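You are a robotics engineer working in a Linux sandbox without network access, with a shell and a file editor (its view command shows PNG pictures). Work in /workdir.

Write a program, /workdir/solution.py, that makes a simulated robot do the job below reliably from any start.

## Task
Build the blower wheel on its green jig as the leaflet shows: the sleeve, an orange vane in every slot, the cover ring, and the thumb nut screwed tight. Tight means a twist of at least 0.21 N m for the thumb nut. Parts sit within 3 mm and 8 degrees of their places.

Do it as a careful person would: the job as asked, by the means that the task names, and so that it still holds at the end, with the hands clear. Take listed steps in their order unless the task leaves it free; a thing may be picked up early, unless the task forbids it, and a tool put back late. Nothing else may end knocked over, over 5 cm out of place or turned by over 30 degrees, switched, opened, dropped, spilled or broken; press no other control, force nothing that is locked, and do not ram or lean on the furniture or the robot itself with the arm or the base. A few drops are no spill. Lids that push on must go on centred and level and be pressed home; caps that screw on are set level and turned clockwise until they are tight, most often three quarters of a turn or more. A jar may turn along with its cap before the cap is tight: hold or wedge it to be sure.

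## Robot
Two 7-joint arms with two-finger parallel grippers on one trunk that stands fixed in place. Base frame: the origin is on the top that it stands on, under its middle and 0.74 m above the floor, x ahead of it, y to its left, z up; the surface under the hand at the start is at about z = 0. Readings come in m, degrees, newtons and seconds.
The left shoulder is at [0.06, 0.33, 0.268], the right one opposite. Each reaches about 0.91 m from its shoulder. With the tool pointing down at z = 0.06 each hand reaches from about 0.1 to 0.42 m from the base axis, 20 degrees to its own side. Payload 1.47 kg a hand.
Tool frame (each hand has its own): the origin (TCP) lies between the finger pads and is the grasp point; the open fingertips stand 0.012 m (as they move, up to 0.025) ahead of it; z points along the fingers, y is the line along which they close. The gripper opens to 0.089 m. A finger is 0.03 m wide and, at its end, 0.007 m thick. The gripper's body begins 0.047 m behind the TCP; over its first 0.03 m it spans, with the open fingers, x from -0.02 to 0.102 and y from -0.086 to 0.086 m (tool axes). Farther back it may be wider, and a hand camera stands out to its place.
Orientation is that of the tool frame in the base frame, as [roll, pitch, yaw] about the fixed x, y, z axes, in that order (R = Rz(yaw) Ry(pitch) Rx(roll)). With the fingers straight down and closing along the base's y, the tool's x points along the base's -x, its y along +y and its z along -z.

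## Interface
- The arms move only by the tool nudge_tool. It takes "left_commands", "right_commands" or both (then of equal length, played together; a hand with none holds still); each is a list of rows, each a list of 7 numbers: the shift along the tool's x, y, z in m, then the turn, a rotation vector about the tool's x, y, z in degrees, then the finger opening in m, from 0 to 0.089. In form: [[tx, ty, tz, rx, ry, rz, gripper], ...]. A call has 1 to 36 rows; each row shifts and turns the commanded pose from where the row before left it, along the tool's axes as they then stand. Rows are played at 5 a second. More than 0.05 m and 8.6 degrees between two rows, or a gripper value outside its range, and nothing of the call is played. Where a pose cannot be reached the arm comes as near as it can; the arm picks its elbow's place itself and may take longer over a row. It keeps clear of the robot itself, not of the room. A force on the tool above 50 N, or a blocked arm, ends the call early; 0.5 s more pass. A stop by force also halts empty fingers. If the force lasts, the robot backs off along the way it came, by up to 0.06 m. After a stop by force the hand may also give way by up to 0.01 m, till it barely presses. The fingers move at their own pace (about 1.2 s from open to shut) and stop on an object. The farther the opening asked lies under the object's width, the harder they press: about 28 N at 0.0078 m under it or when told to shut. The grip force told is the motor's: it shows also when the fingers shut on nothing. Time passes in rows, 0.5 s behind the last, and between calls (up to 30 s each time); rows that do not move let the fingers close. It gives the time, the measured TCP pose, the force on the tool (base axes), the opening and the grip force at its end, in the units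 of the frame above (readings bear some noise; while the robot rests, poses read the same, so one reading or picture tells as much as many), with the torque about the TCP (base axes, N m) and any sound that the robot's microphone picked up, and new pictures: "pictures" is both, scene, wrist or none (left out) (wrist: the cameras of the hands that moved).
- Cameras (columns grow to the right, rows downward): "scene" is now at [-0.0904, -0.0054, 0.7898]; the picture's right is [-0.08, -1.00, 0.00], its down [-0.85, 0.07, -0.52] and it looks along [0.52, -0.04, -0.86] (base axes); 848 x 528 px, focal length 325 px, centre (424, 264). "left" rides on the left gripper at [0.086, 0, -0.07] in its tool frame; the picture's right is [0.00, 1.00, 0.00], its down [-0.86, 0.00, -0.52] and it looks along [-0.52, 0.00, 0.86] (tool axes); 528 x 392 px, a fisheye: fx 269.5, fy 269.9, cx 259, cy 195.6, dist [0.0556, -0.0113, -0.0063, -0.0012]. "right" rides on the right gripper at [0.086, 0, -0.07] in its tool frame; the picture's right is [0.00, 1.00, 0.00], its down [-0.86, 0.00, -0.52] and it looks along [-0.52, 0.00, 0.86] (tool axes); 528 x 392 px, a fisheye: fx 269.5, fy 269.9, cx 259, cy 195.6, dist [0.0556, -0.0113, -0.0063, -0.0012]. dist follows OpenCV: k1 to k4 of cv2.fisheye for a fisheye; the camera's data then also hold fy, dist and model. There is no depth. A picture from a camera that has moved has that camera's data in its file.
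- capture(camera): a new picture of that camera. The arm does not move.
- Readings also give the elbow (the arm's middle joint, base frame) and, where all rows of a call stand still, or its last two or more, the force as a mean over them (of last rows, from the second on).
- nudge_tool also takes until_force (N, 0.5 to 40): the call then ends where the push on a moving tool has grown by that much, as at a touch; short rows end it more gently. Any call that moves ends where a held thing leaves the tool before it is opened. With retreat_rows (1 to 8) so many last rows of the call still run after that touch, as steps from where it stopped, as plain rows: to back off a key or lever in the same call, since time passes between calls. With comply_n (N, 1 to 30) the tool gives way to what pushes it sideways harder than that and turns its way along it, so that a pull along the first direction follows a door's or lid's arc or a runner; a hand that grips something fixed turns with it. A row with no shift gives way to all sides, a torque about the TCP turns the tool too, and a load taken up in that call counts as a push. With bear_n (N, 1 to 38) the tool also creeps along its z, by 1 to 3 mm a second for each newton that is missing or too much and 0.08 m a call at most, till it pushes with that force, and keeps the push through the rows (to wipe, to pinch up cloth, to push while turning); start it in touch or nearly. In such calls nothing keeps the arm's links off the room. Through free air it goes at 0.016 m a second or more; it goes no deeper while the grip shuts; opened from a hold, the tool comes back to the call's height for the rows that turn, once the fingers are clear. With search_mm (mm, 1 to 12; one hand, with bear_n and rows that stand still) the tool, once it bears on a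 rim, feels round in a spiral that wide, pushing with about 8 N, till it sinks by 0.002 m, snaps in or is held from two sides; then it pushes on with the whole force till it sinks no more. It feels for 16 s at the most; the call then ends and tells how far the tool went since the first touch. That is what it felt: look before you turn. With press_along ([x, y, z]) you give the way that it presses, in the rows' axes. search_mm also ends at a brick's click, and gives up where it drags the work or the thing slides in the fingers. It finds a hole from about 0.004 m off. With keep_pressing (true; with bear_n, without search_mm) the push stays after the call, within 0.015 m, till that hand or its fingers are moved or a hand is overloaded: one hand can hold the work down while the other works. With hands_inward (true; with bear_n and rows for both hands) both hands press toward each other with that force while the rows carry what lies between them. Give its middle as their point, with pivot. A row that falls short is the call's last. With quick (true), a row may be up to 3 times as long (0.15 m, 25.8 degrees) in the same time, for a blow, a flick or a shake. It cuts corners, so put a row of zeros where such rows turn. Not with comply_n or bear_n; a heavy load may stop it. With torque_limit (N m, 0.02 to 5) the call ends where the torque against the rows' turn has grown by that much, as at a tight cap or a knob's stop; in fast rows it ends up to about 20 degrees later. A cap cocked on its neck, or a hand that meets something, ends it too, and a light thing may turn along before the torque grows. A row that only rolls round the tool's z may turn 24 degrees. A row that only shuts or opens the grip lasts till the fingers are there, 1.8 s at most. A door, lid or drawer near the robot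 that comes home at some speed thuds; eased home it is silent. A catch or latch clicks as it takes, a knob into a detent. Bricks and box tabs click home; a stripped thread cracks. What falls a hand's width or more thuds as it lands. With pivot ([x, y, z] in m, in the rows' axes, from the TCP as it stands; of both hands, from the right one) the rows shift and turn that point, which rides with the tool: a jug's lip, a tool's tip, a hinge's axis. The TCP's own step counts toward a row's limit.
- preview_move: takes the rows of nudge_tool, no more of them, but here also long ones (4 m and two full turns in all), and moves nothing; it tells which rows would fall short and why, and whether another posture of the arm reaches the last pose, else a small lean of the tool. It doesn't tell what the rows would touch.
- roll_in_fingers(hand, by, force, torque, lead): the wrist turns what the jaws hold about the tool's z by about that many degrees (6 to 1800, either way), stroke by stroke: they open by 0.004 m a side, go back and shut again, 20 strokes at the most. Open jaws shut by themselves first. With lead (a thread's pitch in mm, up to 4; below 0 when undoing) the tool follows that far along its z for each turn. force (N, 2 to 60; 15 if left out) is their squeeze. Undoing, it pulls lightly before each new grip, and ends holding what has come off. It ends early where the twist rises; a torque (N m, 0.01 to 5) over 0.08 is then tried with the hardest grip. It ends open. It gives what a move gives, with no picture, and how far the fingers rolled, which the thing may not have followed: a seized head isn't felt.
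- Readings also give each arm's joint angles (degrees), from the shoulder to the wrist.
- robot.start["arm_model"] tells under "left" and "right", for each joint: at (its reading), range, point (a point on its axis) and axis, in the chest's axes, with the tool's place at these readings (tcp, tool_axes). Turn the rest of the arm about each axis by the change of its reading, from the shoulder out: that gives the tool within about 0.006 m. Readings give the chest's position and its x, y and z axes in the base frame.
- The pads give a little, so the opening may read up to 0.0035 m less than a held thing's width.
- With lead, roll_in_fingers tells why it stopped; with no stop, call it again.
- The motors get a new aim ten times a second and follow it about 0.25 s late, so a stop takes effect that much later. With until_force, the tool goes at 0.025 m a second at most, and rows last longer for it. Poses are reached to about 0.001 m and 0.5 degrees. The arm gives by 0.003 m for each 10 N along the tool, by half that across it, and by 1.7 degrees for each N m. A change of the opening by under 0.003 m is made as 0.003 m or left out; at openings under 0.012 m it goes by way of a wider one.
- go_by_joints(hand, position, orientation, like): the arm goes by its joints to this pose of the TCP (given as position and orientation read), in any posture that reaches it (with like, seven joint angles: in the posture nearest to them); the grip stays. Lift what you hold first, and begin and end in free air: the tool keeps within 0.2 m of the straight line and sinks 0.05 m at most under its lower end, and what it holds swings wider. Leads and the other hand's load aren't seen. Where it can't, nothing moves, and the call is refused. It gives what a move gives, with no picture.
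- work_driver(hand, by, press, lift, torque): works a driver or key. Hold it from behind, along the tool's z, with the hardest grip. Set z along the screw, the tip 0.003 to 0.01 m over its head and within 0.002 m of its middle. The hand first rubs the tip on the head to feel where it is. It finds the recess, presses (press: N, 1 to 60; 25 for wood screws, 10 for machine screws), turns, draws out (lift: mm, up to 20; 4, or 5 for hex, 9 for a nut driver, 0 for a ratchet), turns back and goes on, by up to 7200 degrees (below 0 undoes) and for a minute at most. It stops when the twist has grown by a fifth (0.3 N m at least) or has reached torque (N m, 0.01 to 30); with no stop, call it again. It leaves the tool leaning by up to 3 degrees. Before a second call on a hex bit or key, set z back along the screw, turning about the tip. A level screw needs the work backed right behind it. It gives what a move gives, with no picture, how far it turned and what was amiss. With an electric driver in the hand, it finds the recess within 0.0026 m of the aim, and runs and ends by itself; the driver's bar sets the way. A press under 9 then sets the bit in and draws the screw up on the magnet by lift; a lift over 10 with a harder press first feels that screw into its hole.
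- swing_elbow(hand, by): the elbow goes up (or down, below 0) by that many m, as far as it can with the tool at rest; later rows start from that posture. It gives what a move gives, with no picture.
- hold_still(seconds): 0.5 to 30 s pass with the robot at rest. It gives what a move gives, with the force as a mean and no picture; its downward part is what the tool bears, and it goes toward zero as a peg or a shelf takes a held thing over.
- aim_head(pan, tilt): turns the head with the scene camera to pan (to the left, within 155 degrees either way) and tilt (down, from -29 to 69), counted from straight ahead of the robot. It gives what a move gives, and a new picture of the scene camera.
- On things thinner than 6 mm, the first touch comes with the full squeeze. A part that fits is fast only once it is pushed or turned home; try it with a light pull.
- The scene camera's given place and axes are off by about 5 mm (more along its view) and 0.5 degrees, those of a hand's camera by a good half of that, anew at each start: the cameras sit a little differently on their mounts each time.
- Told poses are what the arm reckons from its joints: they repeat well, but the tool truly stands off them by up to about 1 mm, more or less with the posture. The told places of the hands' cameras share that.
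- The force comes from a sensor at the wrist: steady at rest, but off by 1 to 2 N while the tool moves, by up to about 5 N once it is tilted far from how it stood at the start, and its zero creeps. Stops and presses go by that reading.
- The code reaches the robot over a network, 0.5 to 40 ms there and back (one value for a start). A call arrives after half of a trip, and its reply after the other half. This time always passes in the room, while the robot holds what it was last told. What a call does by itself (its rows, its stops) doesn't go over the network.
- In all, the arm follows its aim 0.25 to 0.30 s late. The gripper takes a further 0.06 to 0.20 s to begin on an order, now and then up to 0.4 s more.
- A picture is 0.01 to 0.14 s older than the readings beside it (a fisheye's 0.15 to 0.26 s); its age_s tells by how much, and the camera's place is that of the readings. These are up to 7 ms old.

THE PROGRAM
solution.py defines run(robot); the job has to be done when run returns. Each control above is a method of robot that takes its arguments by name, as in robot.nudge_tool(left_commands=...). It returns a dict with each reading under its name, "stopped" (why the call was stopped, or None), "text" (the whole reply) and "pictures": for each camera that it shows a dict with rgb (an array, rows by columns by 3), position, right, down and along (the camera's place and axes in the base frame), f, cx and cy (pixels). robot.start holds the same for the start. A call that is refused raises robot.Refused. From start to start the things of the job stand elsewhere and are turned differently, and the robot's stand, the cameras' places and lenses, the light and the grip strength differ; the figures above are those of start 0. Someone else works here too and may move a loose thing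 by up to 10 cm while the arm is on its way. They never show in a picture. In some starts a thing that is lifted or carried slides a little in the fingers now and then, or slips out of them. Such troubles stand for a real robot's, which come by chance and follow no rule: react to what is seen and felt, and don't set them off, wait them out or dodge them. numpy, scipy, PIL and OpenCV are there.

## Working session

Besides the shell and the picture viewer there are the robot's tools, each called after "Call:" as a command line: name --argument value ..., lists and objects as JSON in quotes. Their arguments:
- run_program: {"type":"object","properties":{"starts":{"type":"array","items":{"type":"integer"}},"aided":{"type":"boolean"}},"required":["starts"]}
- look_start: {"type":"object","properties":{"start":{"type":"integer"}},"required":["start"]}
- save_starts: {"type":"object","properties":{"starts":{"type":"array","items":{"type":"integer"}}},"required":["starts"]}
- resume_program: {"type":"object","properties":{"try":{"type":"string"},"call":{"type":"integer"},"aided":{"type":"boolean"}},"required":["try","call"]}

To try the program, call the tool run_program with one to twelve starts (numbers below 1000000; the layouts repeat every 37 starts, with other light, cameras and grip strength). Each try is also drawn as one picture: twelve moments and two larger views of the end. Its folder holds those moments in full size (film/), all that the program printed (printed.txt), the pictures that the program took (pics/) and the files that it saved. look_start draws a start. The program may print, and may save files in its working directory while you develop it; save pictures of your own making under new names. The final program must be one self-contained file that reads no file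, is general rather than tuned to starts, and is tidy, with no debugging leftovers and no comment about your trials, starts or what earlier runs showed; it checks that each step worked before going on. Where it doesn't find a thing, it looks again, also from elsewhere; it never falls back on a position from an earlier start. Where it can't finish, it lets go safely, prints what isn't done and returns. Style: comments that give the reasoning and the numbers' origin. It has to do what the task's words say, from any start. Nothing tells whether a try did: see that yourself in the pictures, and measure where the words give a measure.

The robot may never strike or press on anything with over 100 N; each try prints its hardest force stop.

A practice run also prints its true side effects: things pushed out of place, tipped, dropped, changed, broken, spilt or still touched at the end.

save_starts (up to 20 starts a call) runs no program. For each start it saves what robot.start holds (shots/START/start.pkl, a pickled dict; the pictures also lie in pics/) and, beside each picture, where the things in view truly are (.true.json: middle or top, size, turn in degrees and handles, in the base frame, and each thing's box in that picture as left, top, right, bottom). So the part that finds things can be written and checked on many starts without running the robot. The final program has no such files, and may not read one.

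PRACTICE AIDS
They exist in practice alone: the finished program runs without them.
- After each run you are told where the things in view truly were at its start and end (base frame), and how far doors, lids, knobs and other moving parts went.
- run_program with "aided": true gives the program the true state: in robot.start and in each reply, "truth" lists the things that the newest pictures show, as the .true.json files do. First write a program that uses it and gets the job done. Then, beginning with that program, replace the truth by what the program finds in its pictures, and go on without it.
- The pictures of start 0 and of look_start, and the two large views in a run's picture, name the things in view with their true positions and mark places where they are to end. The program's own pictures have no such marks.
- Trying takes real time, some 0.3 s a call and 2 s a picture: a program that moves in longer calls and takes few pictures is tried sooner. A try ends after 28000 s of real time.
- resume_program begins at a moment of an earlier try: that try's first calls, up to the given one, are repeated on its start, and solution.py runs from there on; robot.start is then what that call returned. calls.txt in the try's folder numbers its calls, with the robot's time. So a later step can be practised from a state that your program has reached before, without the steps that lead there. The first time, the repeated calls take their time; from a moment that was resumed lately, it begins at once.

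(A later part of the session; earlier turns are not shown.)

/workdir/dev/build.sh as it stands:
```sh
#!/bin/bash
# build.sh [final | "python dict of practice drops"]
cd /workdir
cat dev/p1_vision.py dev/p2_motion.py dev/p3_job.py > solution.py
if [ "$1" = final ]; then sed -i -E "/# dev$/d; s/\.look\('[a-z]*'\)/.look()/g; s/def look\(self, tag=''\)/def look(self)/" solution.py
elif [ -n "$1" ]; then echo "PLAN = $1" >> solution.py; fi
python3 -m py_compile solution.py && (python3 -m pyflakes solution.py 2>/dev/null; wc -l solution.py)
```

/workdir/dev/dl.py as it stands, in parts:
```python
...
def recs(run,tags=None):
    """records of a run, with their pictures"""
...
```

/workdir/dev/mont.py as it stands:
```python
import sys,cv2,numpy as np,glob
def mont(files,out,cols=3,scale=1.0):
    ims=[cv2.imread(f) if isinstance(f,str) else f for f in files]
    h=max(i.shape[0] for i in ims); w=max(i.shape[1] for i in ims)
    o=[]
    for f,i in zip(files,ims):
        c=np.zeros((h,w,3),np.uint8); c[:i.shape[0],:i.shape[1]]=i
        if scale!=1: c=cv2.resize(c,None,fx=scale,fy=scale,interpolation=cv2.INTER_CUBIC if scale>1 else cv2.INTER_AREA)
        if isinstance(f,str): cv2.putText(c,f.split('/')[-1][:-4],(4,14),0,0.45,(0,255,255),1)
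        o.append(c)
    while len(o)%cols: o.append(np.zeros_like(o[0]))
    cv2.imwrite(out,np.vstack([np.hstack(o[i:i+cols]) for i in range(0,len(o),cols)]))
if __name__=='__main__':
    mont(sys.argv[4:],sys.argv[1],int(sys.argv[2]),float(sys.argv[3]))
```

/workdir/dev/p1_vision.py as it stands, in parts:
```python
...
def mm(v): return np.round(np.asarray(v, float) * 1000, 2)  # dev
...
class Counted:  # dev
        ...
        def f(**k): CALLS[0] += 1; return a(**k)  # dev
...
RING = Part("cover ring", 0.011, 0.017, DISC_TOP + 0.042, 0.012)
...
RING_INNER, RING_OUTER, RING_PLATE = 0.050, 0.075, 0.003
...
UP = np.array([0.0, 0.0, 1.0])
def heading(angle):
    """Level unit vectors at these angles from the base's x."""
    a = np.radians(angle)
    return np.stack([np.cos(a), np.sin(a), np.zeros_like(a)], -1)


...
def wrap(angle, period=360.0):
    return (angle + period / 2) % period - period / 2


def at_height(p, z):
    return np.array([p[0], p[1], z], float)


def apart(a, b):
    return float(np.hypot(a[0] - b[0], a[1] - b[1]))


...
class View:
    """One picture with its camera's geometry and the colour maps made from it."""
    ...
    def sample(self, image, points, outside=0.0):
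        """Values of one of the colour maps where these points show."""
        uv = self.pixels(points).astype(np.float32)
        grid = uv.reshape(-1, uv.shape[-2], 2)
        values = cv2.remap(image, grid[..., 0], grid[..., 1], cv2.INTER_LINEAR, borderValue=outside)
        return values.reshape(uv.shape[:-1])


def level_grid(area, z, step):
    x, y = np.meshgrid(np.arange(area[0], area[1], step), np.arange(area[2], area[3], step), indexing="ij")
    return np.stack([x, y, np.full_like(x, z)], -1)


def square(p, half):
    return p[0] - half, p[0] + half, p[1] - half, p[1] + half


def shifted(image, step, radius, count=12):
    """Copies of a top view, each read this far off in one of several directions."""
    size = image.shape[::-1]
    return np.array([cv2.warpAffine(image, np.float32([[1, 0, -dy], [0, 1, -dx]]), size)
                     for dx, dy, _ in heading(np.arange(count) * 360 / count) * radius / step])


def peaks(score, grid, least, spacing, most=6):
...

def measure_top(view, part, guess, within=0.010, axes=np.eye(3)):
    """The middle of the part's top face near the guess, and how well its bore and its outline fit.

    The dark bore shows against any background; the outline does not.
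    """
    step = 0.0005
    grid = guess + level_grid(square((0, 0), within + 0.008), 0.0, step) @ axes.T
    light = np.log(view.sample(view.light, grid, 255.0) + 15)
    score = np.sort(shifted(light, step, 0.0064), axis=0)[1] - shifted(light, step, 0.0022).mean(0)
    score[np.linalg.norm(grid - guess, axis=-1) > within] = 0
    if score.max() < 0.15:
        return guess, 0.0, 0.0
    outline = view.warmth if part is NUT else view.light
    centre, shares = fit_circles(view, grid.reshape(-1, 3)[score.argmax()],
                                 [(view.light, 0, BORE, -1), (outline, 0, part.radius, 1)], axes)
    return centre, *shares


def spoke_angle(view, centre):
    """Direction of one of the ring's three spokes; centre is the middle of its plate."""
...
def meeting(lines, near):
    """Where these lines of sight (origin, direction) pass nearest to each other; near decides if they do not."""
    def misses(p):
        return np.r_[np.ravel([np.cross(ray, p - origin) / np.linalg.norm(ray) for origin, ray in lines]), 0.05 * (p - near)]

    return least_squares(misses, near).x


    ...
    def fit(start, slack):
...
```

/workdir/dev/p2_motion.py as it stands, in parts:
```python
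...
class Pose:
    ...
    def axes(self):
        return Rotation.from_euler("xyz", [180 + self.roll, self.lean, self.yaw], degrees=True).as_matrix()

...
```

```bash
cd /workdir && sed -n 400,660p dev/p1_vision.py; cat dev/notes.sh dev/rep.py dev/mk.py dev/dl.py dev/crop.py; ls
```

```text
        share = float((abs(misses(fit.x)[0]) < 0.0005).sum() / (120 * len(views)))
        if calibrate and reach == 0.005:
            x[2] = prior[2] = np.radians(disc_turn(views[0], x[:2]))
    return at_height(x, DISC_TOP), float(np.degrees(x[2])), x[3:], share


def rack_feet(pose):
    """Middles of the vanes' feet in a rack at this x, y and direction."""
    along, across = np.meshgrid(RACK_PITCH[0] * np.arange(-1, 2), RACK_PITCH[1] * np.arange(-1.5, 2))
    return (at_height(pose, RACK_FLOOR) + along.reshape(-1, 1) * heading(pose[2])
            + across.reshape(-1, 1) * heading(pose[2] + 90))


def vane_shows(view, foot, direction):
    """How much of an upright vane's upper half is orange there (0 to 1); nan outside the picture."""
    face = (foot + np.linspace(0.022, VANE_HEIGHT - 0.003, 6)[:, None, None] * UP
            + np.linspace(-0.010, 0.010, 7)[:, None] * heading(direction))
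    return float(view.sample(view.orange, face, np.nan).mean())


def vane_contrast(view, feet, direction):
    """How much redder the picture is just inside the upright vanes' outlines than just outside."""
    u, n = heading(direction), heading(direction + 90)
    sight = feet + 0.03 * UP - view.origin
    facing, ahead = np.sign(sight @ n)[:, None], np.sign(sight @ u)[:, None]
    steps = np.linspace(-1, 1, 5)[:, None, None]
    # The outline runs along the far top edge and two diagonally opposite upright edges.
    corner = VANE_WIDTH / 2 * ahead * u - VANE_THICK / 2 * facing * n
    edges = [(feet + VANE_HEIGHT * UP + VANE_THICK / 2 * facing * n + 0.010 * steps * u, u, UP)]
    edges += [(feet + end * corner + (0.027 + 0.011 * steps) * UP, UP, end * corner) for end in (1, -1)]
    total = 0.0
    for points, run, outward in edges:
        normal = np.cross(sight, run)
        normal *= np.sign((normal * outward).sum(1, keepdims=True)) / np.linalg.norm(normal, axis=1, keepdims=True)
        margin = normal * np.linalg.norm(sight, axis=1, keepdims=True) * 1.2 / view.focal[0]
        fall = view.sample(view.redness, points - margin, np.nan) - view.sample(view.redness, points + margin, np.nan)
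        # Seen edge on, a vane is a mere line.
        total += np.nansum(fall * (abs(sight @ n) > 0.2 * np.linalg.norm(sight, axis=1)))
    return total


def fit_rack(views, free):
    """x, y and direction of the rack, or None; free(points) tells where on the table it can be."""
    step = 0.002
    grid = level_grid(BENCH, 0.0, step)
    heights = np.linspace(RACK_TOP + 0.004, RACK_FLOOR + VANE_HEIGHT - 0.003, 5)
    # Over a vane's foot it is orange at every height.
    solid = sum(np.min([view.sample(view.orange, grid + z * UP) for z in heights], axis=0) for view in views)
    solid = cv2.GaussianBlur(np.float32(solid * free(grid)), (0, 0), 1)
    best = (0.0, None)
    for direction in range(-90, 90, 3):
        points = rack_feet((0, 0, direction))[:, None] + np.linspace(-0.01, 0.01, 5)[:, None] * heading(direction)
        kernel = np.zeros((101, 101), np.float32)
        kernel[tuple(np.round(points[..., :2].reshape(-1, 2) / step).astype(int).T + 50)] = 1
        score = cv2.filter2D(solid, -1, kernel, borderType=cv2.BORDER_CONSTANT)
        if score.max() > best[0]:
            best = (score.max(), np.r_[grid.reshape(-1, 3)[score.argmax(), :2], direction])
    if best[0] < 2:
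        return None
    return minimize(lambda p: -sum(vane_contrast(view, rack_feet(p), p[2]) for view in views), best[1],
                    method="Nelder-Mead", options={"initial_simplex": best[1] + np.r_[[[0, 0, 0]], np.diag([0.002, 0.002, 1.5])],
                                                   "xatol": 1e-4, "maxfev": 120}).x


def vane_corner(view, corner, axes):
    """How far a held vane's near lower corner lies from where it is expected, along the tool's y and z.

    The camera sees the vane edge on, as a red stripe that ends at that corner.
    """
    across, down = np.linspace(-0.004, 0.004, 41), np.linspace(-0.016, 0.024, 161)
    image = view.sample(view.tint, corner + across[:, None, None] * axes[:, 1] + down[:, None] * axes[:, 2])
    stripe = image[:, down < -0.009].mean(1)
    stripe = stripe - np.percentile(stripe, 20)
    if stripe.max() < 0.1:
        return None
    y = np.average(across, weights=np.maximum(stripe - stripe.max() / 2, 0))
    return np.array([y, edge_offsets(image[None, abs(across - y) < 0.0012].mean(1), down, blur=4)[0][0]])


def meeting(lines, near):
    """Where these lines of sight (origin, direction) pass nearest to each other; near decides if they do not."""
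    def misses(p):
        return np.r_[np.ravel([np.cross(ray, p - origin) / np.linalg.norm(ray) for origin, ray in lines]), 0.05 * (p - near)]

    return least_squares(misses, near).x


def fit_upright(views, part, near):
    """The middle of the part's top, at whatever height, if it stands upright near this place; or None."""
    top = at_height(near, part.height)
    # The first round finds the height; in the second, bore and outline must both fit there.
    for judge in (max, min):
        fits = [(view.origin, *measure_top(view, part, top, 0.015)) for view in views]
        lines = [(origin, seen - origin) for origin, seen, *shares in fits if judge(shares) > 0.5]
        log('NOTE upright', [(round(b, 2), round(o, 2)) for _, _, b, o in fits])  # dev
        if len(lines) < 2:
            return None
        top = meeting(lines, top)
    return top if top[2] > part.height - 0.004 else None


def fit_flipped_nut(views, near):
    """Boxes through a nut that lies flat near this place, one for each way to grip it across."""
    lines = []
    grid = level_grid(square(near, 0.035), NUT.height / 2, 0.0005)
    for view in views:
        patches, _ = cv2.findContours(np.uint8(view.sample(view.yellow, grid) > 0.5), cv2.RETR_EXTERNAL, cv2.CHAIN_APPROX_NONE)
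        for patch in patches:
            (column, row), radius = cv2.minEnclosingCircle(patch)
            if 0.9 < radius * 0.0005 / NUT.radius < 1.4 and cv2.contourArea(patch) > 1.8 * radius ** 2:
                lines.append((view.origin, grid[round(row), round(column)] - view.origin))
    if len(lines) < 2:
        return []
    middle = meeting(lines, at_height(near, NUT.height / 2))
    log('NOTE nut', mm(middle))  # dev
    return [lying(middle, direction, (2 * NUT.radius, NUT.height, 0.004)) for direction in range(0, 180, 30)]


def spot_lying_sleeve(views, area=BENCH):
    """Places with a bright bar of the sleeve's size in these views, best first, and their scores."""
    step, count = 0.003, 24
    grid = level_grid(area, SLEEVE.radius, step)
    total = 0.0
    for view in views:
        light = np.log(view.sample(view.light, grid, 255.0) + 15)
        near, mid, far = (shifted(light, step, radius, count) for radius in (0.014, 0.021, 0.028))
        inside = np.minimum(light, np.minimum(near, np.roll(near, 12, axis=0)))
        # Beside it, at its corners and beyond its ends; one of the eight may touch a neighbour.
        outside = [np.roll(ring, k, axis=0) for ring, ks in ((near, (6, 18)), (mid, (3, 9, 15, 21)), (far, (0, 12))) for k in ks]
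        total = total + np.clip(inside - np.sort(outside, axis=0)[-2], 0, 0.5)
    return peaks(total.max(0), grid, 0.3, 0.03, most=12)


def fit_lying_sleeve(views, near):
    """The box round a sleeve that lies near this place, in a list that is empty if there is none."""
    logs = [np.log(view.light + 15) for view in views]
    along = np.linspace(-0.018, 0.018, 9)[:, None]

    def contrast(pose, margin):
        """How much brighter it is inside the outline than outside: along both sides and at both ends."""
        middle, axis, falls = pose[:3], heading(pose[3]), []
        for view, image in zip(views, logs):
            across = np.cross(axis, middle - view.origin)
            across /= np.linalg.norm(across)
            edges = [(middle + along * axis + side * SLEEVE.radius * across, side * across) for side in (1, -1)]
            edges += [(middle + end * SLEEVE.height / 2 * axis + 0.8 * SLEEVE.radius * UP + along / 4 * across, end * axis) for end in (1, -1)]
            falls.append([np.clip(view.sample(image, p - margin * out) - view.sample(image, p + margin * out), -0.5, 0.5).mean()
                          for p, out in edges])
        return np.mean(falls, axis=0)

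    spots = spot_lying_sleeve(views, square(near, 0.06))
    if not spots:
        return []
    pose = max((np.r_[spots[0][1], direction] for direction in range(0, 180, 10)), key=lambda p: contrast(p, 0.004).sum())
    for margin in (0.003, 0.0015):
        pose = minimize(lambda p: -contrast(p, margin).sum(), pose, method="Nelder-Mead",
                        options={"initial_simplex": pose + np.r_[np.zeros((1, 4)), np.diag([margin] * 3 + [4])], "maxfev": 200}).x
    log('NOTE sleeve', mm(pose[:3]), round(pose[3]), contrast(pose, 0.003).round(2), round(spots[0][0], 2))  # dev
    if contrast(pose, 0.003).min() < 0.2 or pose[2] < SLEEVE.radius / 2:
        return []
    return [lying(pose[:3], pose[3], (2 * SLEEVE.radius, 2 * SLEEVE.radius, SLEEVE.height))]


def stray_orange(view, vanes):
    """The picture's orange in two maps: what these vanes do not account for, and what they do."""
    rows, columns = np.nonzero(view.orange)
    rays = view.rays(np.c_[columns, rows])
    known = np.zeros_like(view.orange)
    known[rows, columns] = np.any([vane.miss(view.origin, rays) < 0.0018 for vane in vanes], axis=0)
    return view.orange - known, known


def spot_stray_vane(views, vanes, free):
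    """Places with a patch of orange that is none of these vanes; free(points) tells where it can be."""
    grid = level_grid(BENCH, 0.015, 0.003)
    score = sum(cv2.blur(view.sample(stray_orange(view, vanes)[0], grid), (7, 7)) for view in views)
    return [place for _, place in peaks(score * free(grid), grid, 0.15, 0.05)]


def stray_outline(view, vanes, near):
    """Rays to the outline of the stray orange near this place, where its redness has fallen to a half."""
    stray, known = stray_orange(view, vanes)
    rows, columns = np.nonzero(stray)
    stray[rows, columns] = np.linalg.norm(np.cross(view.rays(np.c_[columns, rows]), near - view.origin), axis=1) < 0.05
    core = cv2.erode(stray, np.ones((3, 3))) > 0
    if not core.any():
        return np.zeros((0, 3))
    excess = cv2.GaussianBlur(view.redness, (0, 0), 0.6) - 0.5 * np.median(view.redness[core])
    usable = (cv2.dilate(np.float32(core), np.ones((7, 7))) > 0) & (cv2.dilate(known, np.ones((5, 5))) == 0)
    points = []
    for step in np.eye(2, dtype=int):
        beyond = np.roll(excess, -step, axis=(0, 1))
        crossed = usable & (excess * beyond < 0)
        points.append(np.argwhere(crossed) + (excess[crossed] / (excess - beyond)[crossed])[:, None] * step)
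    return view.rays(np.concatenate(points)[:, ::-1])


def fit_stray_vane(views, vanes, near):
    """The vane whose outline fits the stray orange near this place, in a list that is empty if there is none."""
    outlines = [stray_outline(view, vanes, near) for view in views]
    if sum(map(len, outlines)) < 40:
        return []

    def placed(start, x):
        return replace(start, middle=x[:3], axes=Rotation.from_rotvec(x[3:]).as_matrix() @ start.axes)

    def misses(box):
        return np.concatenate([box.miss(view.origin, rays) for view, rays in zip(views, outlines)])

    def fit(start, slack):
        def costs(x):
            # Where something hides a part of the vane, the patch ends inside the outline.
            off = misses(placed(start, x)) / slack
            return np.sign(off) * np.sqrt(np.log1p(off ** 2) * np.where(off > 0, 1.0, 0.4))

        result = least_squares(costs, np.r_[start.middle, 0, 0, 0], x_scale=[0.002] * 3 + [0.1] * 3, max_nfev=15)
        return result.cost, placed(start, result.x)

    middle = meeting([(view.origin, rays.mean(0)) for view, rays in zip(views, outlines) if len(rays)], near)
    starts = [placed(box, np.r_[middle, tilt @ box.axes.T]) for box in (lying(middle, a) for a in range(0, 180, 30))
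              for tilt in 0.8 * np.array([[0, 0, 0], [1, 0, 0], [-1, 0, 0], [0, 0, 1], [0, 0, -1]])]
    rough = sorted((fit(start, 0.003) for start in starts), key=lambda result: result[0])[:6]
    box = min((fit(box, 0.0006) for _, box in rough), key=lambda result: result[0])[1]
    on_outline = (abs(misses(box)) < 0.001).mean()
    orange = max(view.sample(view.orange, box.face(1, 0)).mean() for view in views)
    log('NOTE fit', mm(box.middle), 'len', box.axes[:, 2].round(2), 'n', box.axes[:, 1].round(2), round(on_outline, 2), round(orange, 2), list(map(len, outlines)))  # dev
    return [box] if on_outline > 0.45 and orange > 0.5 else []


def fit_leaflet(views, jig):
    """Middle of the leaflet's front foot and the direction it leans to, or None.

    It is a bright sheet behind the jig, so its outline is laid where inside outshines outside.
    """
    half = LEAFLET_WIDTH / 2
    t = np.linspace(0.02, 0.98, 30)
    # Points along the foot and the lower part of both sides: across, share of the way up.
    border = np.r_[np.c_[(2 * t - 1) * half, 0 * t], np.c_[0 * t + half, t / 2], np.c_[0 * t - half, t / 2]]
    inward = np.repeat([[0, 1 / 0.3], [-1, 0], [1, 0]], len(t), axis=0)
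    logs = [np.log(view.light + 15) for view in views]

    def contrast(poses, margin):
        poses = np.atleast_2d(poses)
        rise = heading(poses[:, 2]) * LEAFLET_RUN + LEAFLET_HEIGHT * UP
        total = 0.0
        for view, image in zip(views, logs):
            inside, outside = (view.sample(image, (poses * [1, 1, 0])[:, None] + b[:, 1:] * rise[:, None]
                                           + b[:, :1] * heading(poses[:, 2] + 90)[:, None], np.nan)
                               for b in (border + inward * margin, border - inward * margin))
            total = total + np.clip(np.nan_to_num(inside - outside), -0.6, 0.6).mean(1)
        return total

    poses = np.array([(x, y, a) for x in np.arange(jig[0] + 0.10, jig[0] + 0.33, 0.01)
                      for y in np.arange(jig[1] - 0.2, jig[1] + 0.2, 0.0125) for a in range(-20, 21, 4)])
    best = poses[contrast(poses, 0.012).argmax()]
    fit = minimize(lambda p: -(contrast(p, 0.003) + contrast(p, 0.008))[0] / 2, best, method="Nelder-Mead",
                   options={"initial_simplex": best + np.r_[[[0, 0, 0]], np.diag([0.006, 0.008, 2])], "maxfev": 120})
    log('leaflet', fit.x, -fit.fun)  # dev
    return (at_height(fit.x, 0.0), float(fit.x[2])) if -fit.fun > 0.25 else None
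#!/bin/bash
for f in $(ls -d /workdir/runs/$1_start* | sort -t t -k3 -n); do echo "== ${f##*_}"; grep -E "^(NOTE|TRUE|TROUBLE|CRASH)" $f/log.txt | sed -E 's/NOTE //; s/ +/ /g; s/\[ /[/g; s/ \]/]/g' | grep -v -E "^(dev$|racked|$2#)" | cut -c1-${3:-170} | tail -${4:-60}; done
import sys,glob,re
# short report of the logs of one run
n=lambda s:[float(x) for x in re.findall(r'-?\d+\.?\d*(?:e-?\d+)?',s)]
for f in sorted(glob.glob(f'/workdir/runs/{sys.argv[1]}_start*/log.txt'),key=lambda f:int(f.split('start')[1].split('/')[0])):
    L=open(f).read().split('\n'); out=[]; pv=0; vane=False
    for l in L:
        t=l.split()
        if not t: continue
        if t[0]=='corner':
            y,z=n(l)[:2]
            if abs(y)>0.001 or abs(z)>0.0029: out.append(f'c({y*1000:.1f},{z*1000:.1f})')
        elif t[0]=='VANE': vane=True
        elif t[0]=='searched':
            z=n(l)[2]; out[-1]+='s' if abs(z)<1 else f's{-z:.0f}'
        elif t[0]=='sunk':
            d=None if t[1]=='None' else (n(l)[1]-z if 0 else n(l)[1])
            if d is None or d>-0.004: out.append(f'<sunk {d}>')
        elif t[0]=='shift':
            g=n(l); vane=False
            if max(map(abs,g[:2]))>1.2 or g[3]<0.6: out.append(f'[h{g[0]:.1f},{g[1]:.1f} fit{g[3]:.1f}]')
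        elif t[0]=='left': out.append(('v' if abs(float(t[1]))<1 else f'v{float(t[1]):.0f}') if vane else f'L{float(t[1]):.1f}')
        elif t[0]=='rolled':
            if t[1]!='None': out.append('R'+('!' if 'torque asked' in l else l[10:60])+l.split('left')[-1].split()[0])
        elif t[0]=='preview:': pv+=1
        elif t[0] in('TROUBLE','NOTE'): out.append('<'+l.strip().replace('NOTE ','')[:70]+'>')
        elif t[0]=='sight' and (n(l)[-2]<=0.4 or sum(n(l)[-2:])<=0.75): out.append('<lost '+t[1]+'>')
    print(f.split('/')[-2].split('start')[1]+':',' '.join(out),f'pv{pv}' if pv else '')
# mk.py run call test.py : solution.py that goes on from that look with the test's body
import sys,pickle,subprocess,numpy as np
run,n,test=sys.argv[1:4]; subprocess.run(['/workdir/dev/build.sh']+sys.argv[4:5],stdout=subprocess.DEVNULL)
d=pickle.load(open(f'/workdir/runs/{run}/m{int(n):03d}.pkl','rb'))
st={k:d[k] for k in 'disc turn mount rack leaflet racked filled loose'.split()}
open('/workdir/solution.py','a').write(f'''
def run(robot):
    robot = Counted(robot); CALLS[0] = {n}
    b = Builder(robot); st = pickle.loads({pickle.dumps(st)!r})
    b.__dict__.update(st); b.loose = {{p: st['loose'][p.name] for p in (SLEEVE, RING, NUT) if p.name in st['loose']}}
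    if b.filled: b.wheel_top = 0.07
    DROP['plan'] = dict(PLAN); DROP['rng'] = np.random.default_rng(1)
    try: test(b)
    except Exception:
        import traceback; log('CRASH', traceback.format_exc()[-300:].replace('\\n', '|'))
'''+open(test).read())
import sys,glob,json,os,pickle
cwd=os.getcwd(); os.chdir('/tmp'); sys.path.insert(0,'/workdir/dev')
exec(open('/workdir/solution.py').read()); os.chdir(cwd)
from mont import mont
def recs(run,tags=None):
    """records of a run, with their pictures"""
    ms=sorted(glob.glob(f'/workdir/runs/{run}/m[0-9]*.pkl'),key=lambda f:int(os.path.basename(f)[1:-4]))
    ps=[f for f in sorted(glob.glob(f'/workdir/runs/{run}/pics/*_right.png'),key=lambda f:int(os.path.basename(f).split('_')[0])) if not f.endswith('/000_right.png')]
    out=[]
    for i,m in enumerate(ms):
        d=pickle.load(open(m,'rb')); d['n']=int(os.path.basename(m)[1:-4])
        if tags and d['tag'] not in tags.split(','): continue
        if 'png' in d:
            p=d['pic']; p['rgb']=cv2.imdecode(d['png'],1)
        else:
            p=json.load(open(ps[i][:-4]+'.json')); p['rgb']=cv2.imread(ps[i])[...,::-1].copy()
        d['pic']=p; out.append(d)
    return out
import sys; sys.path.insert(0,'/workdir/dev')
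from dl import *
# crop.py run[,run] tags x0,x1,y0,y1 cols scale [first last]
runs,tags,box,cols,scale=sys.argv[1:6]; x0,x1,y0,y1=map(int,box.split(','))
lo,hi=(int(sys.argv[6]),int(sys.argv[7])) if len(sys.argv)>6 else (0,9999)
ims=[]
for run in runs.split(','):
  for d in recs(run,None if tags=='all' else tags):
    if lo<=d['n']<=hi:
        im=cv2.resize(d['pic']['rgb'][y0:y1,x0:x1,::-1],None,fx=float(scale),fy=float(scale),interpolation=cv2.INTER_CUBIC if float(scale)>=1 else cv2.INTER_AREA)
        cv2.putText(im,f"{run.split('start')[1]}:{d['n']} {d['tag']}",(3,13),0,0.45,(0,255,255),1); ims.append(im)
mont(ims,'/tmp/m.png',int(cols)); print(len(ims))
__pycache__
dev
pics
runs
shots
solution.py
start0
tab.py
```

```bash
cd /workdir && ls runs | tr '\n' ' ' | cut -c1-2500; echo; ls runs/035_start31 2>/dev/null | grep -v '^m[0-9]' ; ls -la --time-style=full-iso runs | tail -14 | cut -c28-; cat tab.py | head -30
```

```text
002_start1 004_start0 005_start0 006_start0 007_start0 008_start0 009_start1 009_start3 009_start4 009_start5 009_start8 009_start9 010_start1 010_start2 010_start4 011_start0 011_start2 011_start4 012_start0 012_start2 013_start10 013_start11 013_start12 013_start13 013_start3 013_start5 013_start6 013_start7 013_start8 013_start9 014_start8 015_start9 016_start11 016_start7 016_start8 016_start9 017_start1 017_start11 017_start14 017_start15 017_start16 017_start17 017_start18 017_start19 017_start20 017_start21 017_start8 017_start9 018_start9 019_start9 020_start9 021_start9 022_start9 023_start22 023_start23 023_start24 023_start25 024_start24 025_start24 026_start24 027_start24 028_start24 029_start24 030_start24 031_start26 031_start27 031_start28 031_start29 031_start30 031_start31 031_start32 031_start33 032_start26 033_start26 033_start29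 033_start30 033_start31 033_start32 034_start26 035_start26 

096 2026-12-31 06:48:14.803373427 +0000 031_start28
096 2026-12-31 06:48:10.623373274 +0000 031_start29
096 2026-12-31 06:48:01.207372930 +0000 031_start30
096 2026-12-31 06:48:09.895373247 +0000 031_start31
096 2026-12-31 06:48:00.135372891 +0000 031_start32
096 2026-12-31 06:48:08.723373205 +0000 031_start33
096 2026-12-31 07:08:35.959418059 +0000 032_start26
096 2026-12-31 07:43:28.243494530 +0000 033_start26
096 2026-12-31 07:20:56.175445113 +0000 033_start29
096 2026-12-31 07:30:41.903466521 +0000 033_start30
096 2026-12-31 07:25:17.175454653 +0000 033_start31
096 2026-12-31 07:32:35.607470677 +0000 033_start32
096 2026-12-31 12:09:49.896078647 +0000 034_start26
096 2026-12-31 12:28:03.364118612 +0000 035_start26
import json,pickle,numpy as np
for s in range(37):
    th={}
    for c in ('scene','left','right'):
        for t in json.load(open(f'shots/{s}/pics/000_{c}.true.json'))['things']:
            th[(t['name'],tuple(t['centre']))]=t
    st=pickle.load(open(f'shots/{s}/start.pkl','rb'))
    v=[t for (n,_),t in th.items() if 'vane' in n]
    print(s,'L',st['left_position'],'R',st['right_position'],st['head pan, tilt'], 'f',st['pictures']['scene']['f'],st['pictures']['left']['f'], st['pictures']['scene']['rgb'].shape,st['pictures']['left']['rgb'].shape)
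    if v:
        c=np.array([t['centre'] for t in v]); print('    vanes',len(v),c.min(0),c.max(0),{t['yaw'] for t in v},{tuple(t['size']) for t in v})
    for (n,_),t in th.items():
        if 'vane' not in n: print('   ',n,t['centre'],t['size'],t['yaw'])
```

```bash
cd /workdir && ls runs/033_start31 | grep -v '^m[0-9]'; cat runs/033_start31/printed.txt | tail; ls runs/033_start31/film | head -20; dev/notes.sh 033 "top|rolled None|upright|spots" 150 14
```

```text
calls.txt
film
film.png
log.txt
pics
printed.txt
solution.py
Trouble: the left hand cannot get round the fallen thing.
Trouble: dev.
Trouble: it slipped out of the fingers.
Trouble: the cover ring cannot be found or reached.
Trouble: the cover ring cannot be found or reached.
Trouble: the cover ring cannot be found or reached.
Trouble: the cover ring cannot be found or reached.
Trouble: the cover ring cannot be found or reached.
Trouble: the cover ring cannot be found or reached.
Given up because the cover ring cannot be found or reached. Not done: setting the cover ring, screwing the thumb nut tight.
00_0s.png
01_34s.png
02_79s.png
03_118s.png
04_186s.png
05_271s.png
06_341s.png
07_486s.png
08_679s.png
09_840s.png
10_990s.png
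11_1109s.png
== start26
TRUE [([283.0, 19.0, 24.0], 61.0, 13)]
TROUBLE the cover ring does not go down the spindle
spots [[273.0, 21.0]]
TRUE [([282.0, 19.0, 25.0], 57.0, 12)]
dev drop 1 [407.9 92.4 165.2]
TROUBLE dev
spots [[432.0, 180.0]]
TRUE []
nut [432.55 180.91 7.]
pinch ready ax 0 lean 0 roll 0 op 41.0 short -0.33 rise 0.0
vise 0.014 [-1. -0.7 -0.9]
regrip 0.0288 [0.1 1.3 0.9]
rolled the twist at the wrist rose to the torque asked for 840.0 0.0432
DONE
== start29
spots []
TROUBLE the cover ring cannot be found or reached
spots []
TROUBLE the cover ring cannot be found or reached
spots []
TROUBLE the cover ring cannot be found or reached
spots []
TROUBLE the cover ring cannot be found or reached
spots []
TROUBLE the cover ring cannot be found or reached
spots []
TROUBLE the cover ring cannot be found or reached
spots []
TROUBLE the cover ring cannot be found or reached
== start30
TROUBLE dev
spots []
TROUBLE the thumb nut cannot be found or reached
spots [[100.0, -216.0]]
TRUE [([99.0, -216.0, 7.0], -94.0, 180)]
nut [99.02 -216.11 6.24]
pinch ax 0 lean 15 roll 0 op 41.0 short 0.69 rise 0.0
TRUE [([333.0, -15.0, 7.0], -16.0, 180)]
nut [332.84 -15.35 5.97]
pinch ready ax 0 lean 0 roll 0 op 41.0 short 0.09 rise 0.0
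vise 0.014 [1. 0.5 2.2]
regrip 0.0281 [0.5 0.4 0.6]
rolled the twist at the wrist rose to the torque asked for 1077.0 0.0435
DONE
== start31
TRUE [([334.0, -4.0, 9.0], 165.0, 0)]
TROUBLE it slipped out of the fingers
spots []
TROUBLE the cover ring cannot be found or reached
spots []
TROUBLE the cover ring cannot be found or reached
spots []
TROUBLE the cover ring cannot be found or reached
spots []
TROUBLE the cover ring cannot be found or reached
spots []
TROUBLE the cover ring cannot be found or reached
spots []
TROUBLE the cover ring cannot be found or reached
== start32
vise 0.0021 [1.1 2.2 1.]
dev drop 6 [304. -79.5 165.3]
TROUBLE dev
spots [[311.0, -33.0]]
TRUE [([315.0, -34.0, 21.0], 91.0, 10)]
dev drop 4 [284.1 -441. 165.]
TROUBLE dev
spots [[206.0, -358.0]]
TRUE [([206.0, -359.0, 11.0], 84.0, 31)]
nut [205.01 -359.13 12.37]
pinch ax 0 lean 15 roll 0 op 41.0 short -1.93 rise -2.0
TRUE [([302.0, -4.0, 7.0], -141.0, 0)]
rolled the twist at the wrist rose to the torque asked for 1062.0 0.043
DONE
```

```bash
cd /workdir && cat > /tmp/t.py <<'E'
import sys; sys.path.insert(0,'/workdir/dev')
from dl import *
for run in ('033_start31','033_start26','033_start29','033_start32'):
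    last=None
    for d in recs(run):
        t=[t for t in (d['truth'] or []) if 'ring' in t['name']]
        if t:
            k=(tuple(np.round(t[0]['centre'],3)),t[0]['tilt'],t[0]['yaw'])
            if k!=last and t[0]['centre'][2]<0.11: print(run,d['n'],d['tag'],k,mm(d['disc']) if d['disc'] is not None else '')
            last=k
print(t)
E
python3 /tmp/t.py; grep -n -E "look" runs/032_start26/log.txt | tail -8
```

```text
033_start31 6 survey ((np.float64(0.336), np.float64(-0.002), np.float64(0.009)), 0, 168.0) 
033_start31 435 survey ((np.float64(0.334), np.float64(-0.004), np.float64(0.009)), 0, 165.0) [ 275.35 -224.79   25.  ]
033_start31 459 survey ((np.float64(0.287), np.float64(-0.166), np.float64(0.057)), 42, 102.0) [ 275.35 -224.79   25.  ]
033_start26 6 survey ((np.float64(0.268), np.float64(0.072), np.float64(0.009)), 0, 74.0) 
033_start26 352 survey ((np.float64(0.283), np.float64(0.019), np.float64(0.024)), 13, 61.0) [ 274.62 -125.51   25.  ]
033_start26 407 survey ((np.float64(0.282), np.float64(0.019), np.float64(0.025)), 12, 57.0) [ 274.62 -125.51   25.  ]
033_start26 440 hover ((np.float64(0.276), np.float64(-0.125), np.float64(0.076)), 0, 35.0) [ 274.62 -125.51   25.  ]
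033_start26 552 end ((np.float64(0.275), np.float64(-0.125), np.float64(0.075)), 0, 33.0) [ 274.62 -125.51   25.  ]
033_start29 6 survey ((np.float64(0.303), np.float64(0.129), np.float64(0.009)), 0, 176.0) 
033_start29 70 survey ((np.float64(0.308), np.float64(0.077), np.float64(0.009)), 0, 176.0) [ 274.97 -124.91   25.  ]
033_start29 316 survey ((np.float64(0.276), np.float64(-0.125), np.float64(0.076)), 0, 144.0) [ 274.97 -124.91   25.  ]
033_start32 6 survey ((np.float64(0.304), np.float64(0.011), np.float64(0.009)), 0, 108.0) 
033_start32 437 survey ((np.float64(0.315), np.float64(-0.034), np.float64(0.021)), 10, 91.0) [ 275.78 -175.37   25.  ]
033_start32 465 hover ((np.float64(0.275), np.float64(-0.174), np.float64(0.076)), 0, 141.0) [ 275.78 -175.37   25.  ]
033_start32 536 end ((np.float64(0.275), np.float64(-0.175), np.float64(0.075)), 0, 140.0) [ 275.78 -175.37   25.  ]
[{'name': 'cover ring', 'centre': [0.275, -0.175, 0.075], 'size': [0.15, 0.15, 0.017], 'yaw': 140.0, 'tilt': 0, 'foot_top_z': [0.067, 0.084]}]
268:  217 look round
271:  220 look hover
276:  224 look down
281:  228 look over
291:  236 look hover
296:  240 look down
301:  244 look over
340:  276 look end
```

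```bash
cd /workdir && for f in runs/0{13,17,23,31,33}_start*/log.txt; do grep -H -B3 "left the tool" $f | sed -E 's/ +/ /g; s/e=\[.*op=/op=/; s/q7=[^ ]*//' | sed 's#runs/##; s#/log.txt##' | cut -c1-150; done
```

```text
013_start11- 38 t=85 p=[ 233.9 -389.8 58.5] y=0 l=0 op=0.0021  
013_start11- 39 look vgrip
013_start11- 40 t=86 p=[ 233.8 -390. 71.1] y=0 l=0 op=0.0029  
013_start11: 41 t=87 p=[ 236.2 -390.7 157.7] y=-55 l=0 op=0.0  stopped in row 3 (right hand): the held thing left the tool; the commanded pose is now 
013_start11:TROUBLE a move was cut short (stopped in row 3 (right hand): the held thing left the tool; the commanded pose is now the measured one)
017_start16- 109 t=195 p=[ 290.8 -427.9 57.7] y=0 l=0 op=0.0241  
017_start16- 110 t=197 p=[ 290.8 -427.7 57.6] y=0 l=0 op=0.002  
017_start16- 111 t=198 p=[ 290.6 -427.6 70.7] y=0 l=0 op=0.002  
017_start16: 112 t=199 p=[ 294. -422.4 159.5] y=95 l=0 op=0.0  stopped in row 4 (right hand): the held thing left the tool; the commanded pose is now 
017_start21- sight thumb nut [ 420.08 -417.21 14. ] [-0.2 -0.23 0. ] 0.98 1.0
017_start21- 231 t=402 p=[ 420. -417.3 27.4] y=-15 l=0 op=0.0282  
017_start21- 232 t=403 p=[ 419.8 -417.1 37.4] y=-15 l=0 op=0.0282  
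017_start21: 233 t=405 p=[ 385.8 -412.6 159.8] y=36 l=0 op=0.0  stopped in row 5 (right hand): the held thing left the tool; the commanded pose is now
017_start9- 127 t=217 p=[ 295.4 -352.1 58. ] y=-0 l=0 op=0.0241  
017_start9- 128 t=219 p=[ 295.4 -351.6 57.9] y=-0 l=0 op=0.0022  
017_start9- 129 t=220 p=[ 296.2 -351.8 70.8] y=-0 l=0 op=0.0022  
017_start9: 130 t=222 p=[ 305.2 -260.4 159.5] y=95 l=0 op=0.0  stopped in row 9 (right hand): the held thing left the tool; the commanded pose is now 
023_start22- 38 t=85 p=[ 233.3 -389.3 58.8] y=-0 l=0 op=0.0239  
023_start22- 39 t=87 p=[ 233.3 -389.3 58.8] y=-0 l=0 op=0.0021  
023_start22- 40 t=88 p=[ 233.9 -389.5 69.9] y=-0 l=0 op=0.0021  
023_start22: 41 t=90 p=[ 287.4 -302.5 164.9] y=-55 l=0 op=0.0  stopped in row 9 (right hand): the held thing left the tool; the commanded pose is now 
033_start30- 129 t=276 p=[ 289.1 -351.5 58.2] y=-0 l=0 op=0.024  
033_start30- 130 t=277 p=[ 289.6 -351.4 58.1] y=-0 l=0 op=0.0019  
033_start30- 131 t=278 p=[ 289.9 -351.3 70.4] y=-0 l=0 op=0.0019  
033_start30: 132 t=280 p=[ 289.7 -350.9 158.2] y=35 l=0 op=0.0  stopped in row 3 (right hand): the held thing left the tool; the commanded pose is now
033_start31-NOTE pinch ready ax 0 lean -24 roll 0 op 30.0 short -0.01 rise 0.0
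033_start31- 103 t=270 p=[ 424.2 -481.1 29.4] y=-22 l=-24 op=0.0168  
033_start31- 104 t=271 p=[ 424.6 -480.9 43.5] y=-22 l=-24 op=0.0168  
033_start31: 105 t=276 p=[ 433.7 -256.7 199.4] y=180 l=-12 op=0.0  stopped in row 21 (right hand): the held thing left the tool; the commanded pose is
--
033_start31- sight cover ring [334.35 -3.93 16.79] [ 0.02 -0.3 0. ] 1.0 0.88
033_start31- 453 t=1036 p=[334.4 -4.1 30.3] y=45 l=0 op=0.0212  
033_start31- 454 t=1037 p=[334.4 -3.1 39.7] y=45 l=0 op=0.0212  
033_start31: 455 t=1040 p=[ 276.1 -225.2 156.3] y=30 l=0 op=0.0  stopped in row 14 (right hand): the held thing left the tool; the commanded pose is n
```

```bash
cd /workdir && cp dev/p3_job.py dev/p3_job_v4.py && cp dev/p1_vision.py dev/p1_v4.py && python3 - <<'E'
import re
p='/workdir/dev/p1_vision.py'; s=open(p).read()
s=s.replace('''def measure_top(view, part, guess, within=0.010, axes=np.eye(3)):
    """The middle of the part's top face near the guess, and how well its bore and its outline fit.

    The dark bore shows against any background; the outline does not.
    """
    step = 0.0005
    grid = guess + level_grid(square((0, 0), within + 0.008), 0.0, step) @ axes.T
    light = np.log(view.sample(view.light, grid, 255.0) + 15)
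    score = np.sort(shifted(light, step, 0.0064), axis=0)[1] - shifted(light, step, 0.0022).mean(0)
''','''def bore_score(view, grid, step):
    """How much each place looks like a bore: darker than nearly all that is round it."""
    light = np.log(view.sample(view.light, grid, 255.0) + 15)
    return np.sort(shifted(light, step, 0.0064), axis=0)[1] - shifted(light, step, 0.0022).mean(0)


def measure_top(view, part, guess, within=0.010, axes=np.eye(3)):
    """The middle of the part's top face near the guess, and how well its bore and its outline fit.

    The dark bore shows against any background; the outline does not.
    """
    step = 0.0005
    grid = guess + level_grid(square((0, 0), within + 0.008), 0.0, step) @ axes.T
    score = bore_score(view, grid, step)
''')
s=s.replace('''def fit_flipped_nut(views, near):''','''def fit_fallen_ring(views, near):
    """The middle of the hub's top and the axes of a ring that lies on anything near this place; or None."""
    logs = [np.log(view.light + 15) for view in views]
    spokes = heading(np.arange(0, 360, 6))

    def tilted(tilt):
        return Rotation.from_rotvec([*tilt, 0]).as_matrix()

    def contrast(top, tilt, margin):
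        """How much brighter the band is than what lies just outside and just inside it."""
        radii = np.array([RING_OUTER - margin, RING_INNER + margin, RING_OUTER + margin, RING_INNER - margin])
        points = top + (radii[:, None, None] * spokes + (RING_PLATE - RING.height) * UP) @ tilted(tilt).T
        light = np.array([view.sample(image, points, np.nan) for view, image in zip(views, logs)])
        return np.clip(np.nan_to_num(light[:, :2] - light[:, 2:]), -0.3, 0.3).mean()

    # The hub's bore is where two of the three views show one; the band round it tells the tilt.
    grids = np.array([level_grid(square(near, 0.1), z, 0.001) for z in np.arange(0.014, 0.11, 0.003)])
    score = np.array([np.median([bore_score(view, grid, 0.001) for view in views], axis=0) for grid in grids])
    tilts = [tilt for tilt in product(np.arange(-1, 1.01, 0.1), repeat=2) if np.hypot(*tilt) < 1.05]
    guesses = [(top, tilt) for _, top in peaks(score, grids, 0.1, 0.015) for tilt in tilts]
    if not guesses:
        return None
    top, tilt = max(guesses, key=lambda guess: contrast(*guess, 0.004))
    for margin in (0.003, 0.0015):
        fits = [(view.origin, *measure_top(view, RING, top, 0.004, tilted(tilt))) for view in views]
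        top = meeting([(origin, seen - origin) for origin, seen, bore, _ in fits if bore > 0.4], top)
        tilt = minimize(lambda t: -contrast(top, t, margin), tilt, method="Nelder-Mead",
                        options={"initial_simplex": tilt + np.array([[0, 0], [0.05, 0], [0, 0.05]]), "maxfev": 60}).x
    log('NOTE ring', mm(top), np.degrees(np.hypot(*tilt)).round(1), np.degrees(tilt).round(), round(contrast(top, tilt, 0.003), 2), [round(f[2], 2) for f in fits])  # dev
    return (top, tilted(tilt)) if contrast(top, tilt, 0.003) > 0.12 else None


def fit_flipped_nut(views, near):''')
open(p,'w').write(s)
E
dev/build.sh; cat > /tmp/t.py <<'E'
import sys; sys.path.insert(0,'/workdir/dev')
from dl import *
import time
def log(*a): print(*a)
for run,tag,lo in (('033_start31','survey',459),('033_start26','round',352),('033_start26','round',407),('033_start29','survey',316),('033_start32','round',437),('033_start32','round',380),('033_start26','round',20)):
    ds=[d for d in recs(run,tag) if d['n']>=lo][:3]
    t=[t for d in ds for t in (d['truth'] or []) if 'ring' in t['name']]
    views=[View(d['pic'],d['mount']) for d in ds]
    near=np.mean([d['place'] for d in ds],0) if tag=='round' else ds[0]['disc']
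    print(run,[d['n'] for d in ds],t and (t[0]['centre'],t[0]['tilt']),mm(near)); t0=time.time()
    fit_fallen_ring(views,near); print(round(time.time()-t0,1))
E
python3 /tmp/t.py
```

```text
1662 solution.py
033_start31 [459, 461, 463] ([0.287, -0.166, 0.057], 42) [ 275.35 -224.79   25.  ]
1.5
033_start26 [358, 360, 362] ([0.283, 0.019, 0.024], 13) [274.9  16.7 166.3]
1.5
033_start26 [413, 415, 417] ([0.282, 0.019, 0.025], 12) [273.2   20.33 165.67]
1.5
033_start29 [316, 318, 320] ([0.276, -0.125, 0.076], 0) [ 274.97 -124.91   25.  ]
1.5
033_start32 [443, 445, 447] ([0.315, -0.034, 0.021], 10) [311.07 -33.   164.77]
1.5
033_start32 [419, 421, 423] ([0.304, 0.011, 0.009], 0) [ 275.8 -175.4  164.5]
1.5
033_start26 [39, 41, 43] ([0.268, 0.072, 0.009], 0) [ 382.07 -251.    164.63]
1.5
```

```bash
cd /workdir && sed -i 's/^def log(\*a): print(\*a)/import dl; dl.log=print/' /tmp/t.py && python3 /tmp/t.py
```

```text
033_start31 [459, 461, 463] ([0.287, -0.166, 0.057], 42) [ 275.35 -224.79   25.  ]
NOTE ring [ 289.21 -160.03   63.63] 42.2 [-40.  15.] 0.25 [0.0, 0.8, 0.98]
1.4
033_start26 [358, 360, 362] ([0.283, 0.019, 0.024], 13) [274.9  16.7 166.3]
NOTE ring [283.48  20.43  32.98] 13.1 [-12.   5.] 0.29 [1.0, 1.0, 1.0]
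1.3
033_start26 [413, 415, 417] ([0.282, 0.019, 0.025], 12) [273.2   20.33 165.67]
NOTE ring [282.02  20.82  32.85] 12.6 [-13.   1.] 0.28 [0.98, 1.0, 0.88]
1.3
033_start29 [316, 318, 320] ([0.276, -0.125, 0.076], 0) [ 274.97 -124.91   25.  ]
NOTE ring [253.68 -92.    71.28] 33.8 [-29. -18.] 0.05 [0.55, 0.0, 0.0]
1.3
033_start32 [443, 445, 447] ([0.315, -0.034, 0.021], 10) [311.07 -33.   164.77]
NOTE ring [315.74 -33.12  28.65] 10.5 [-10.   2.] 0.29 [0.97, 1.0, 0.95]
1.4
033_start32 [419, 421, 423] ([0.304, 0.011, 0.009], 0) [ 275.8 -175.4  164.5]
NOTE ring [ 275.21 -175.46   66.34] 12.6 [-8. 10.] 0.04 [0.67, 0.67, 0.3]
1.4
033_start26 [39, 41, 43] ([0.268, 0.072, 0.009], 0) [ 382.07 -251.    164.63]
NOTE ring [ 306.07 -283.     68.  ] 52.3 [-27.  45.] 0.03 [0.4, 0.38, 0.0]
1.4
```

```bash
cd /workdir && cat > /tmp/t.py <<'E'
import sys; sys.path.insert(0,'/workdir/dev')
from dl import *
for f in sorted(glob.glob('/workdir/runs/0[1-3]*')):
    run=os.path.basename(f)
    if run[:3] not in ('013','017','023','032','033'): continue
    try: ds=recs(run,'end,hover')
    except Exception as e: print(run,e); continue
    if not ds or ds[-1]['tag']!='end': continue
    d=ds[-1]; t=[t for t in (d.get('truth') or []) if 'ring' in t['name']]
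    a=spoke_angle(View(d['pic'],d['mount']),at_height(d['disc'],RING.seat+RING_PLATE))
    out=[]
    for h in ds[:-1]:
        if 'cover ring' in h.get('loose',{}) and apart(h['loose']['cover ring'],h['place'])<0.03:
            v=View(h['pic'],h['mount']); top=measure_top(v,RING,h['loose']['cover ring'],0.012)[0]
            tt=[t for t in (h.get('truth') or []) if 'ring' in t['name']]
            out.append((round(spoke_angle(v,at_height(top,RING_PLATE)),1), tt and round(wrap(tt[0]['yaw']-30,120),1)))
    print(run,'end',round(a,1),t and round(wrap(t[0]['yaw']-30,120),1),'turn',round(d['turn'],1),'pick',out)
E
python3 /tmp/t.py
```

```text
013_start10 end 5.6 1.0 turn -0.1 pick []
013_start11 end 13.9 53.0 turn -0.0 pick []
013_start12 end -5.1 -5.0 turn -0.1 pick []
013_start13 end -0.1 -1.0 turn -0.0 pick []
013_start3 end -0.0 0.0 turn -0.0 pick []
013_start5 end 1.1 2.0 turn 0.0 pick []
013_start6 end 1.2 1.0 turn 0.1 pick []
013_start7 end 3.0 2.0 turn -0.2 pick []
013_start8 end 0.1 [] turn -0.0 pick []
013_start9 end -2.1 -3.0 turn -0.2 pick []
017_start1 end 1.2 1.0 turn -0.1 pick []
017_start11 end -0.5 -1.0 turn -0.1 pick []
017_start14 end -27.0 -31.0 turn -0.0 pick []
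017_start15 end 0.9 -1.0 turn 0.0 pick []
017_start16 end 15.6 -4.0 turn -0.1 pick []
017_start17 end -3.1 -3.0 turn -0.0 pick []
017_start18 end 2.7 1.0 turn -0.1 pick []
017_start19 end 7.1 5.0 turn -0.0 pick []
017_start20 end -0.0 0.0 turn 0.1 pick []
017_start21 end -4.6 [] turn 0.0 pick []
017_start8 end 0.6 0.0 turn 0.2 pick []
017_start9 end 54.4 -47.0 turn -0.2 pick []
032_start26 end 4.1 4.0 turn -0.2 pick [(44.2, 44.0)]
033_start26 end 2.4 3.0 turn -0.1 pick [(44.4, []), (22.5, 31.0), (18.3, 27.0)]
033_start29 end -6.3 -6.0 turn -0.1 pick [(-6.6, 26.0), (26.6, 26.0)]
033_start30 end -3.3 -3.0 turn -0.1 pick [(-2.4, -2.0), (-7.4, -7.0)]
033_start31 end 22.6 -48.0 turn -0.1 pick [(18.2, 18.0), (15.2, 15.0)]
033_start32 end -9.8 -10.0 turn -0.2 pick [(-41.8, -42.0), (-49.8, -59.0)]
```

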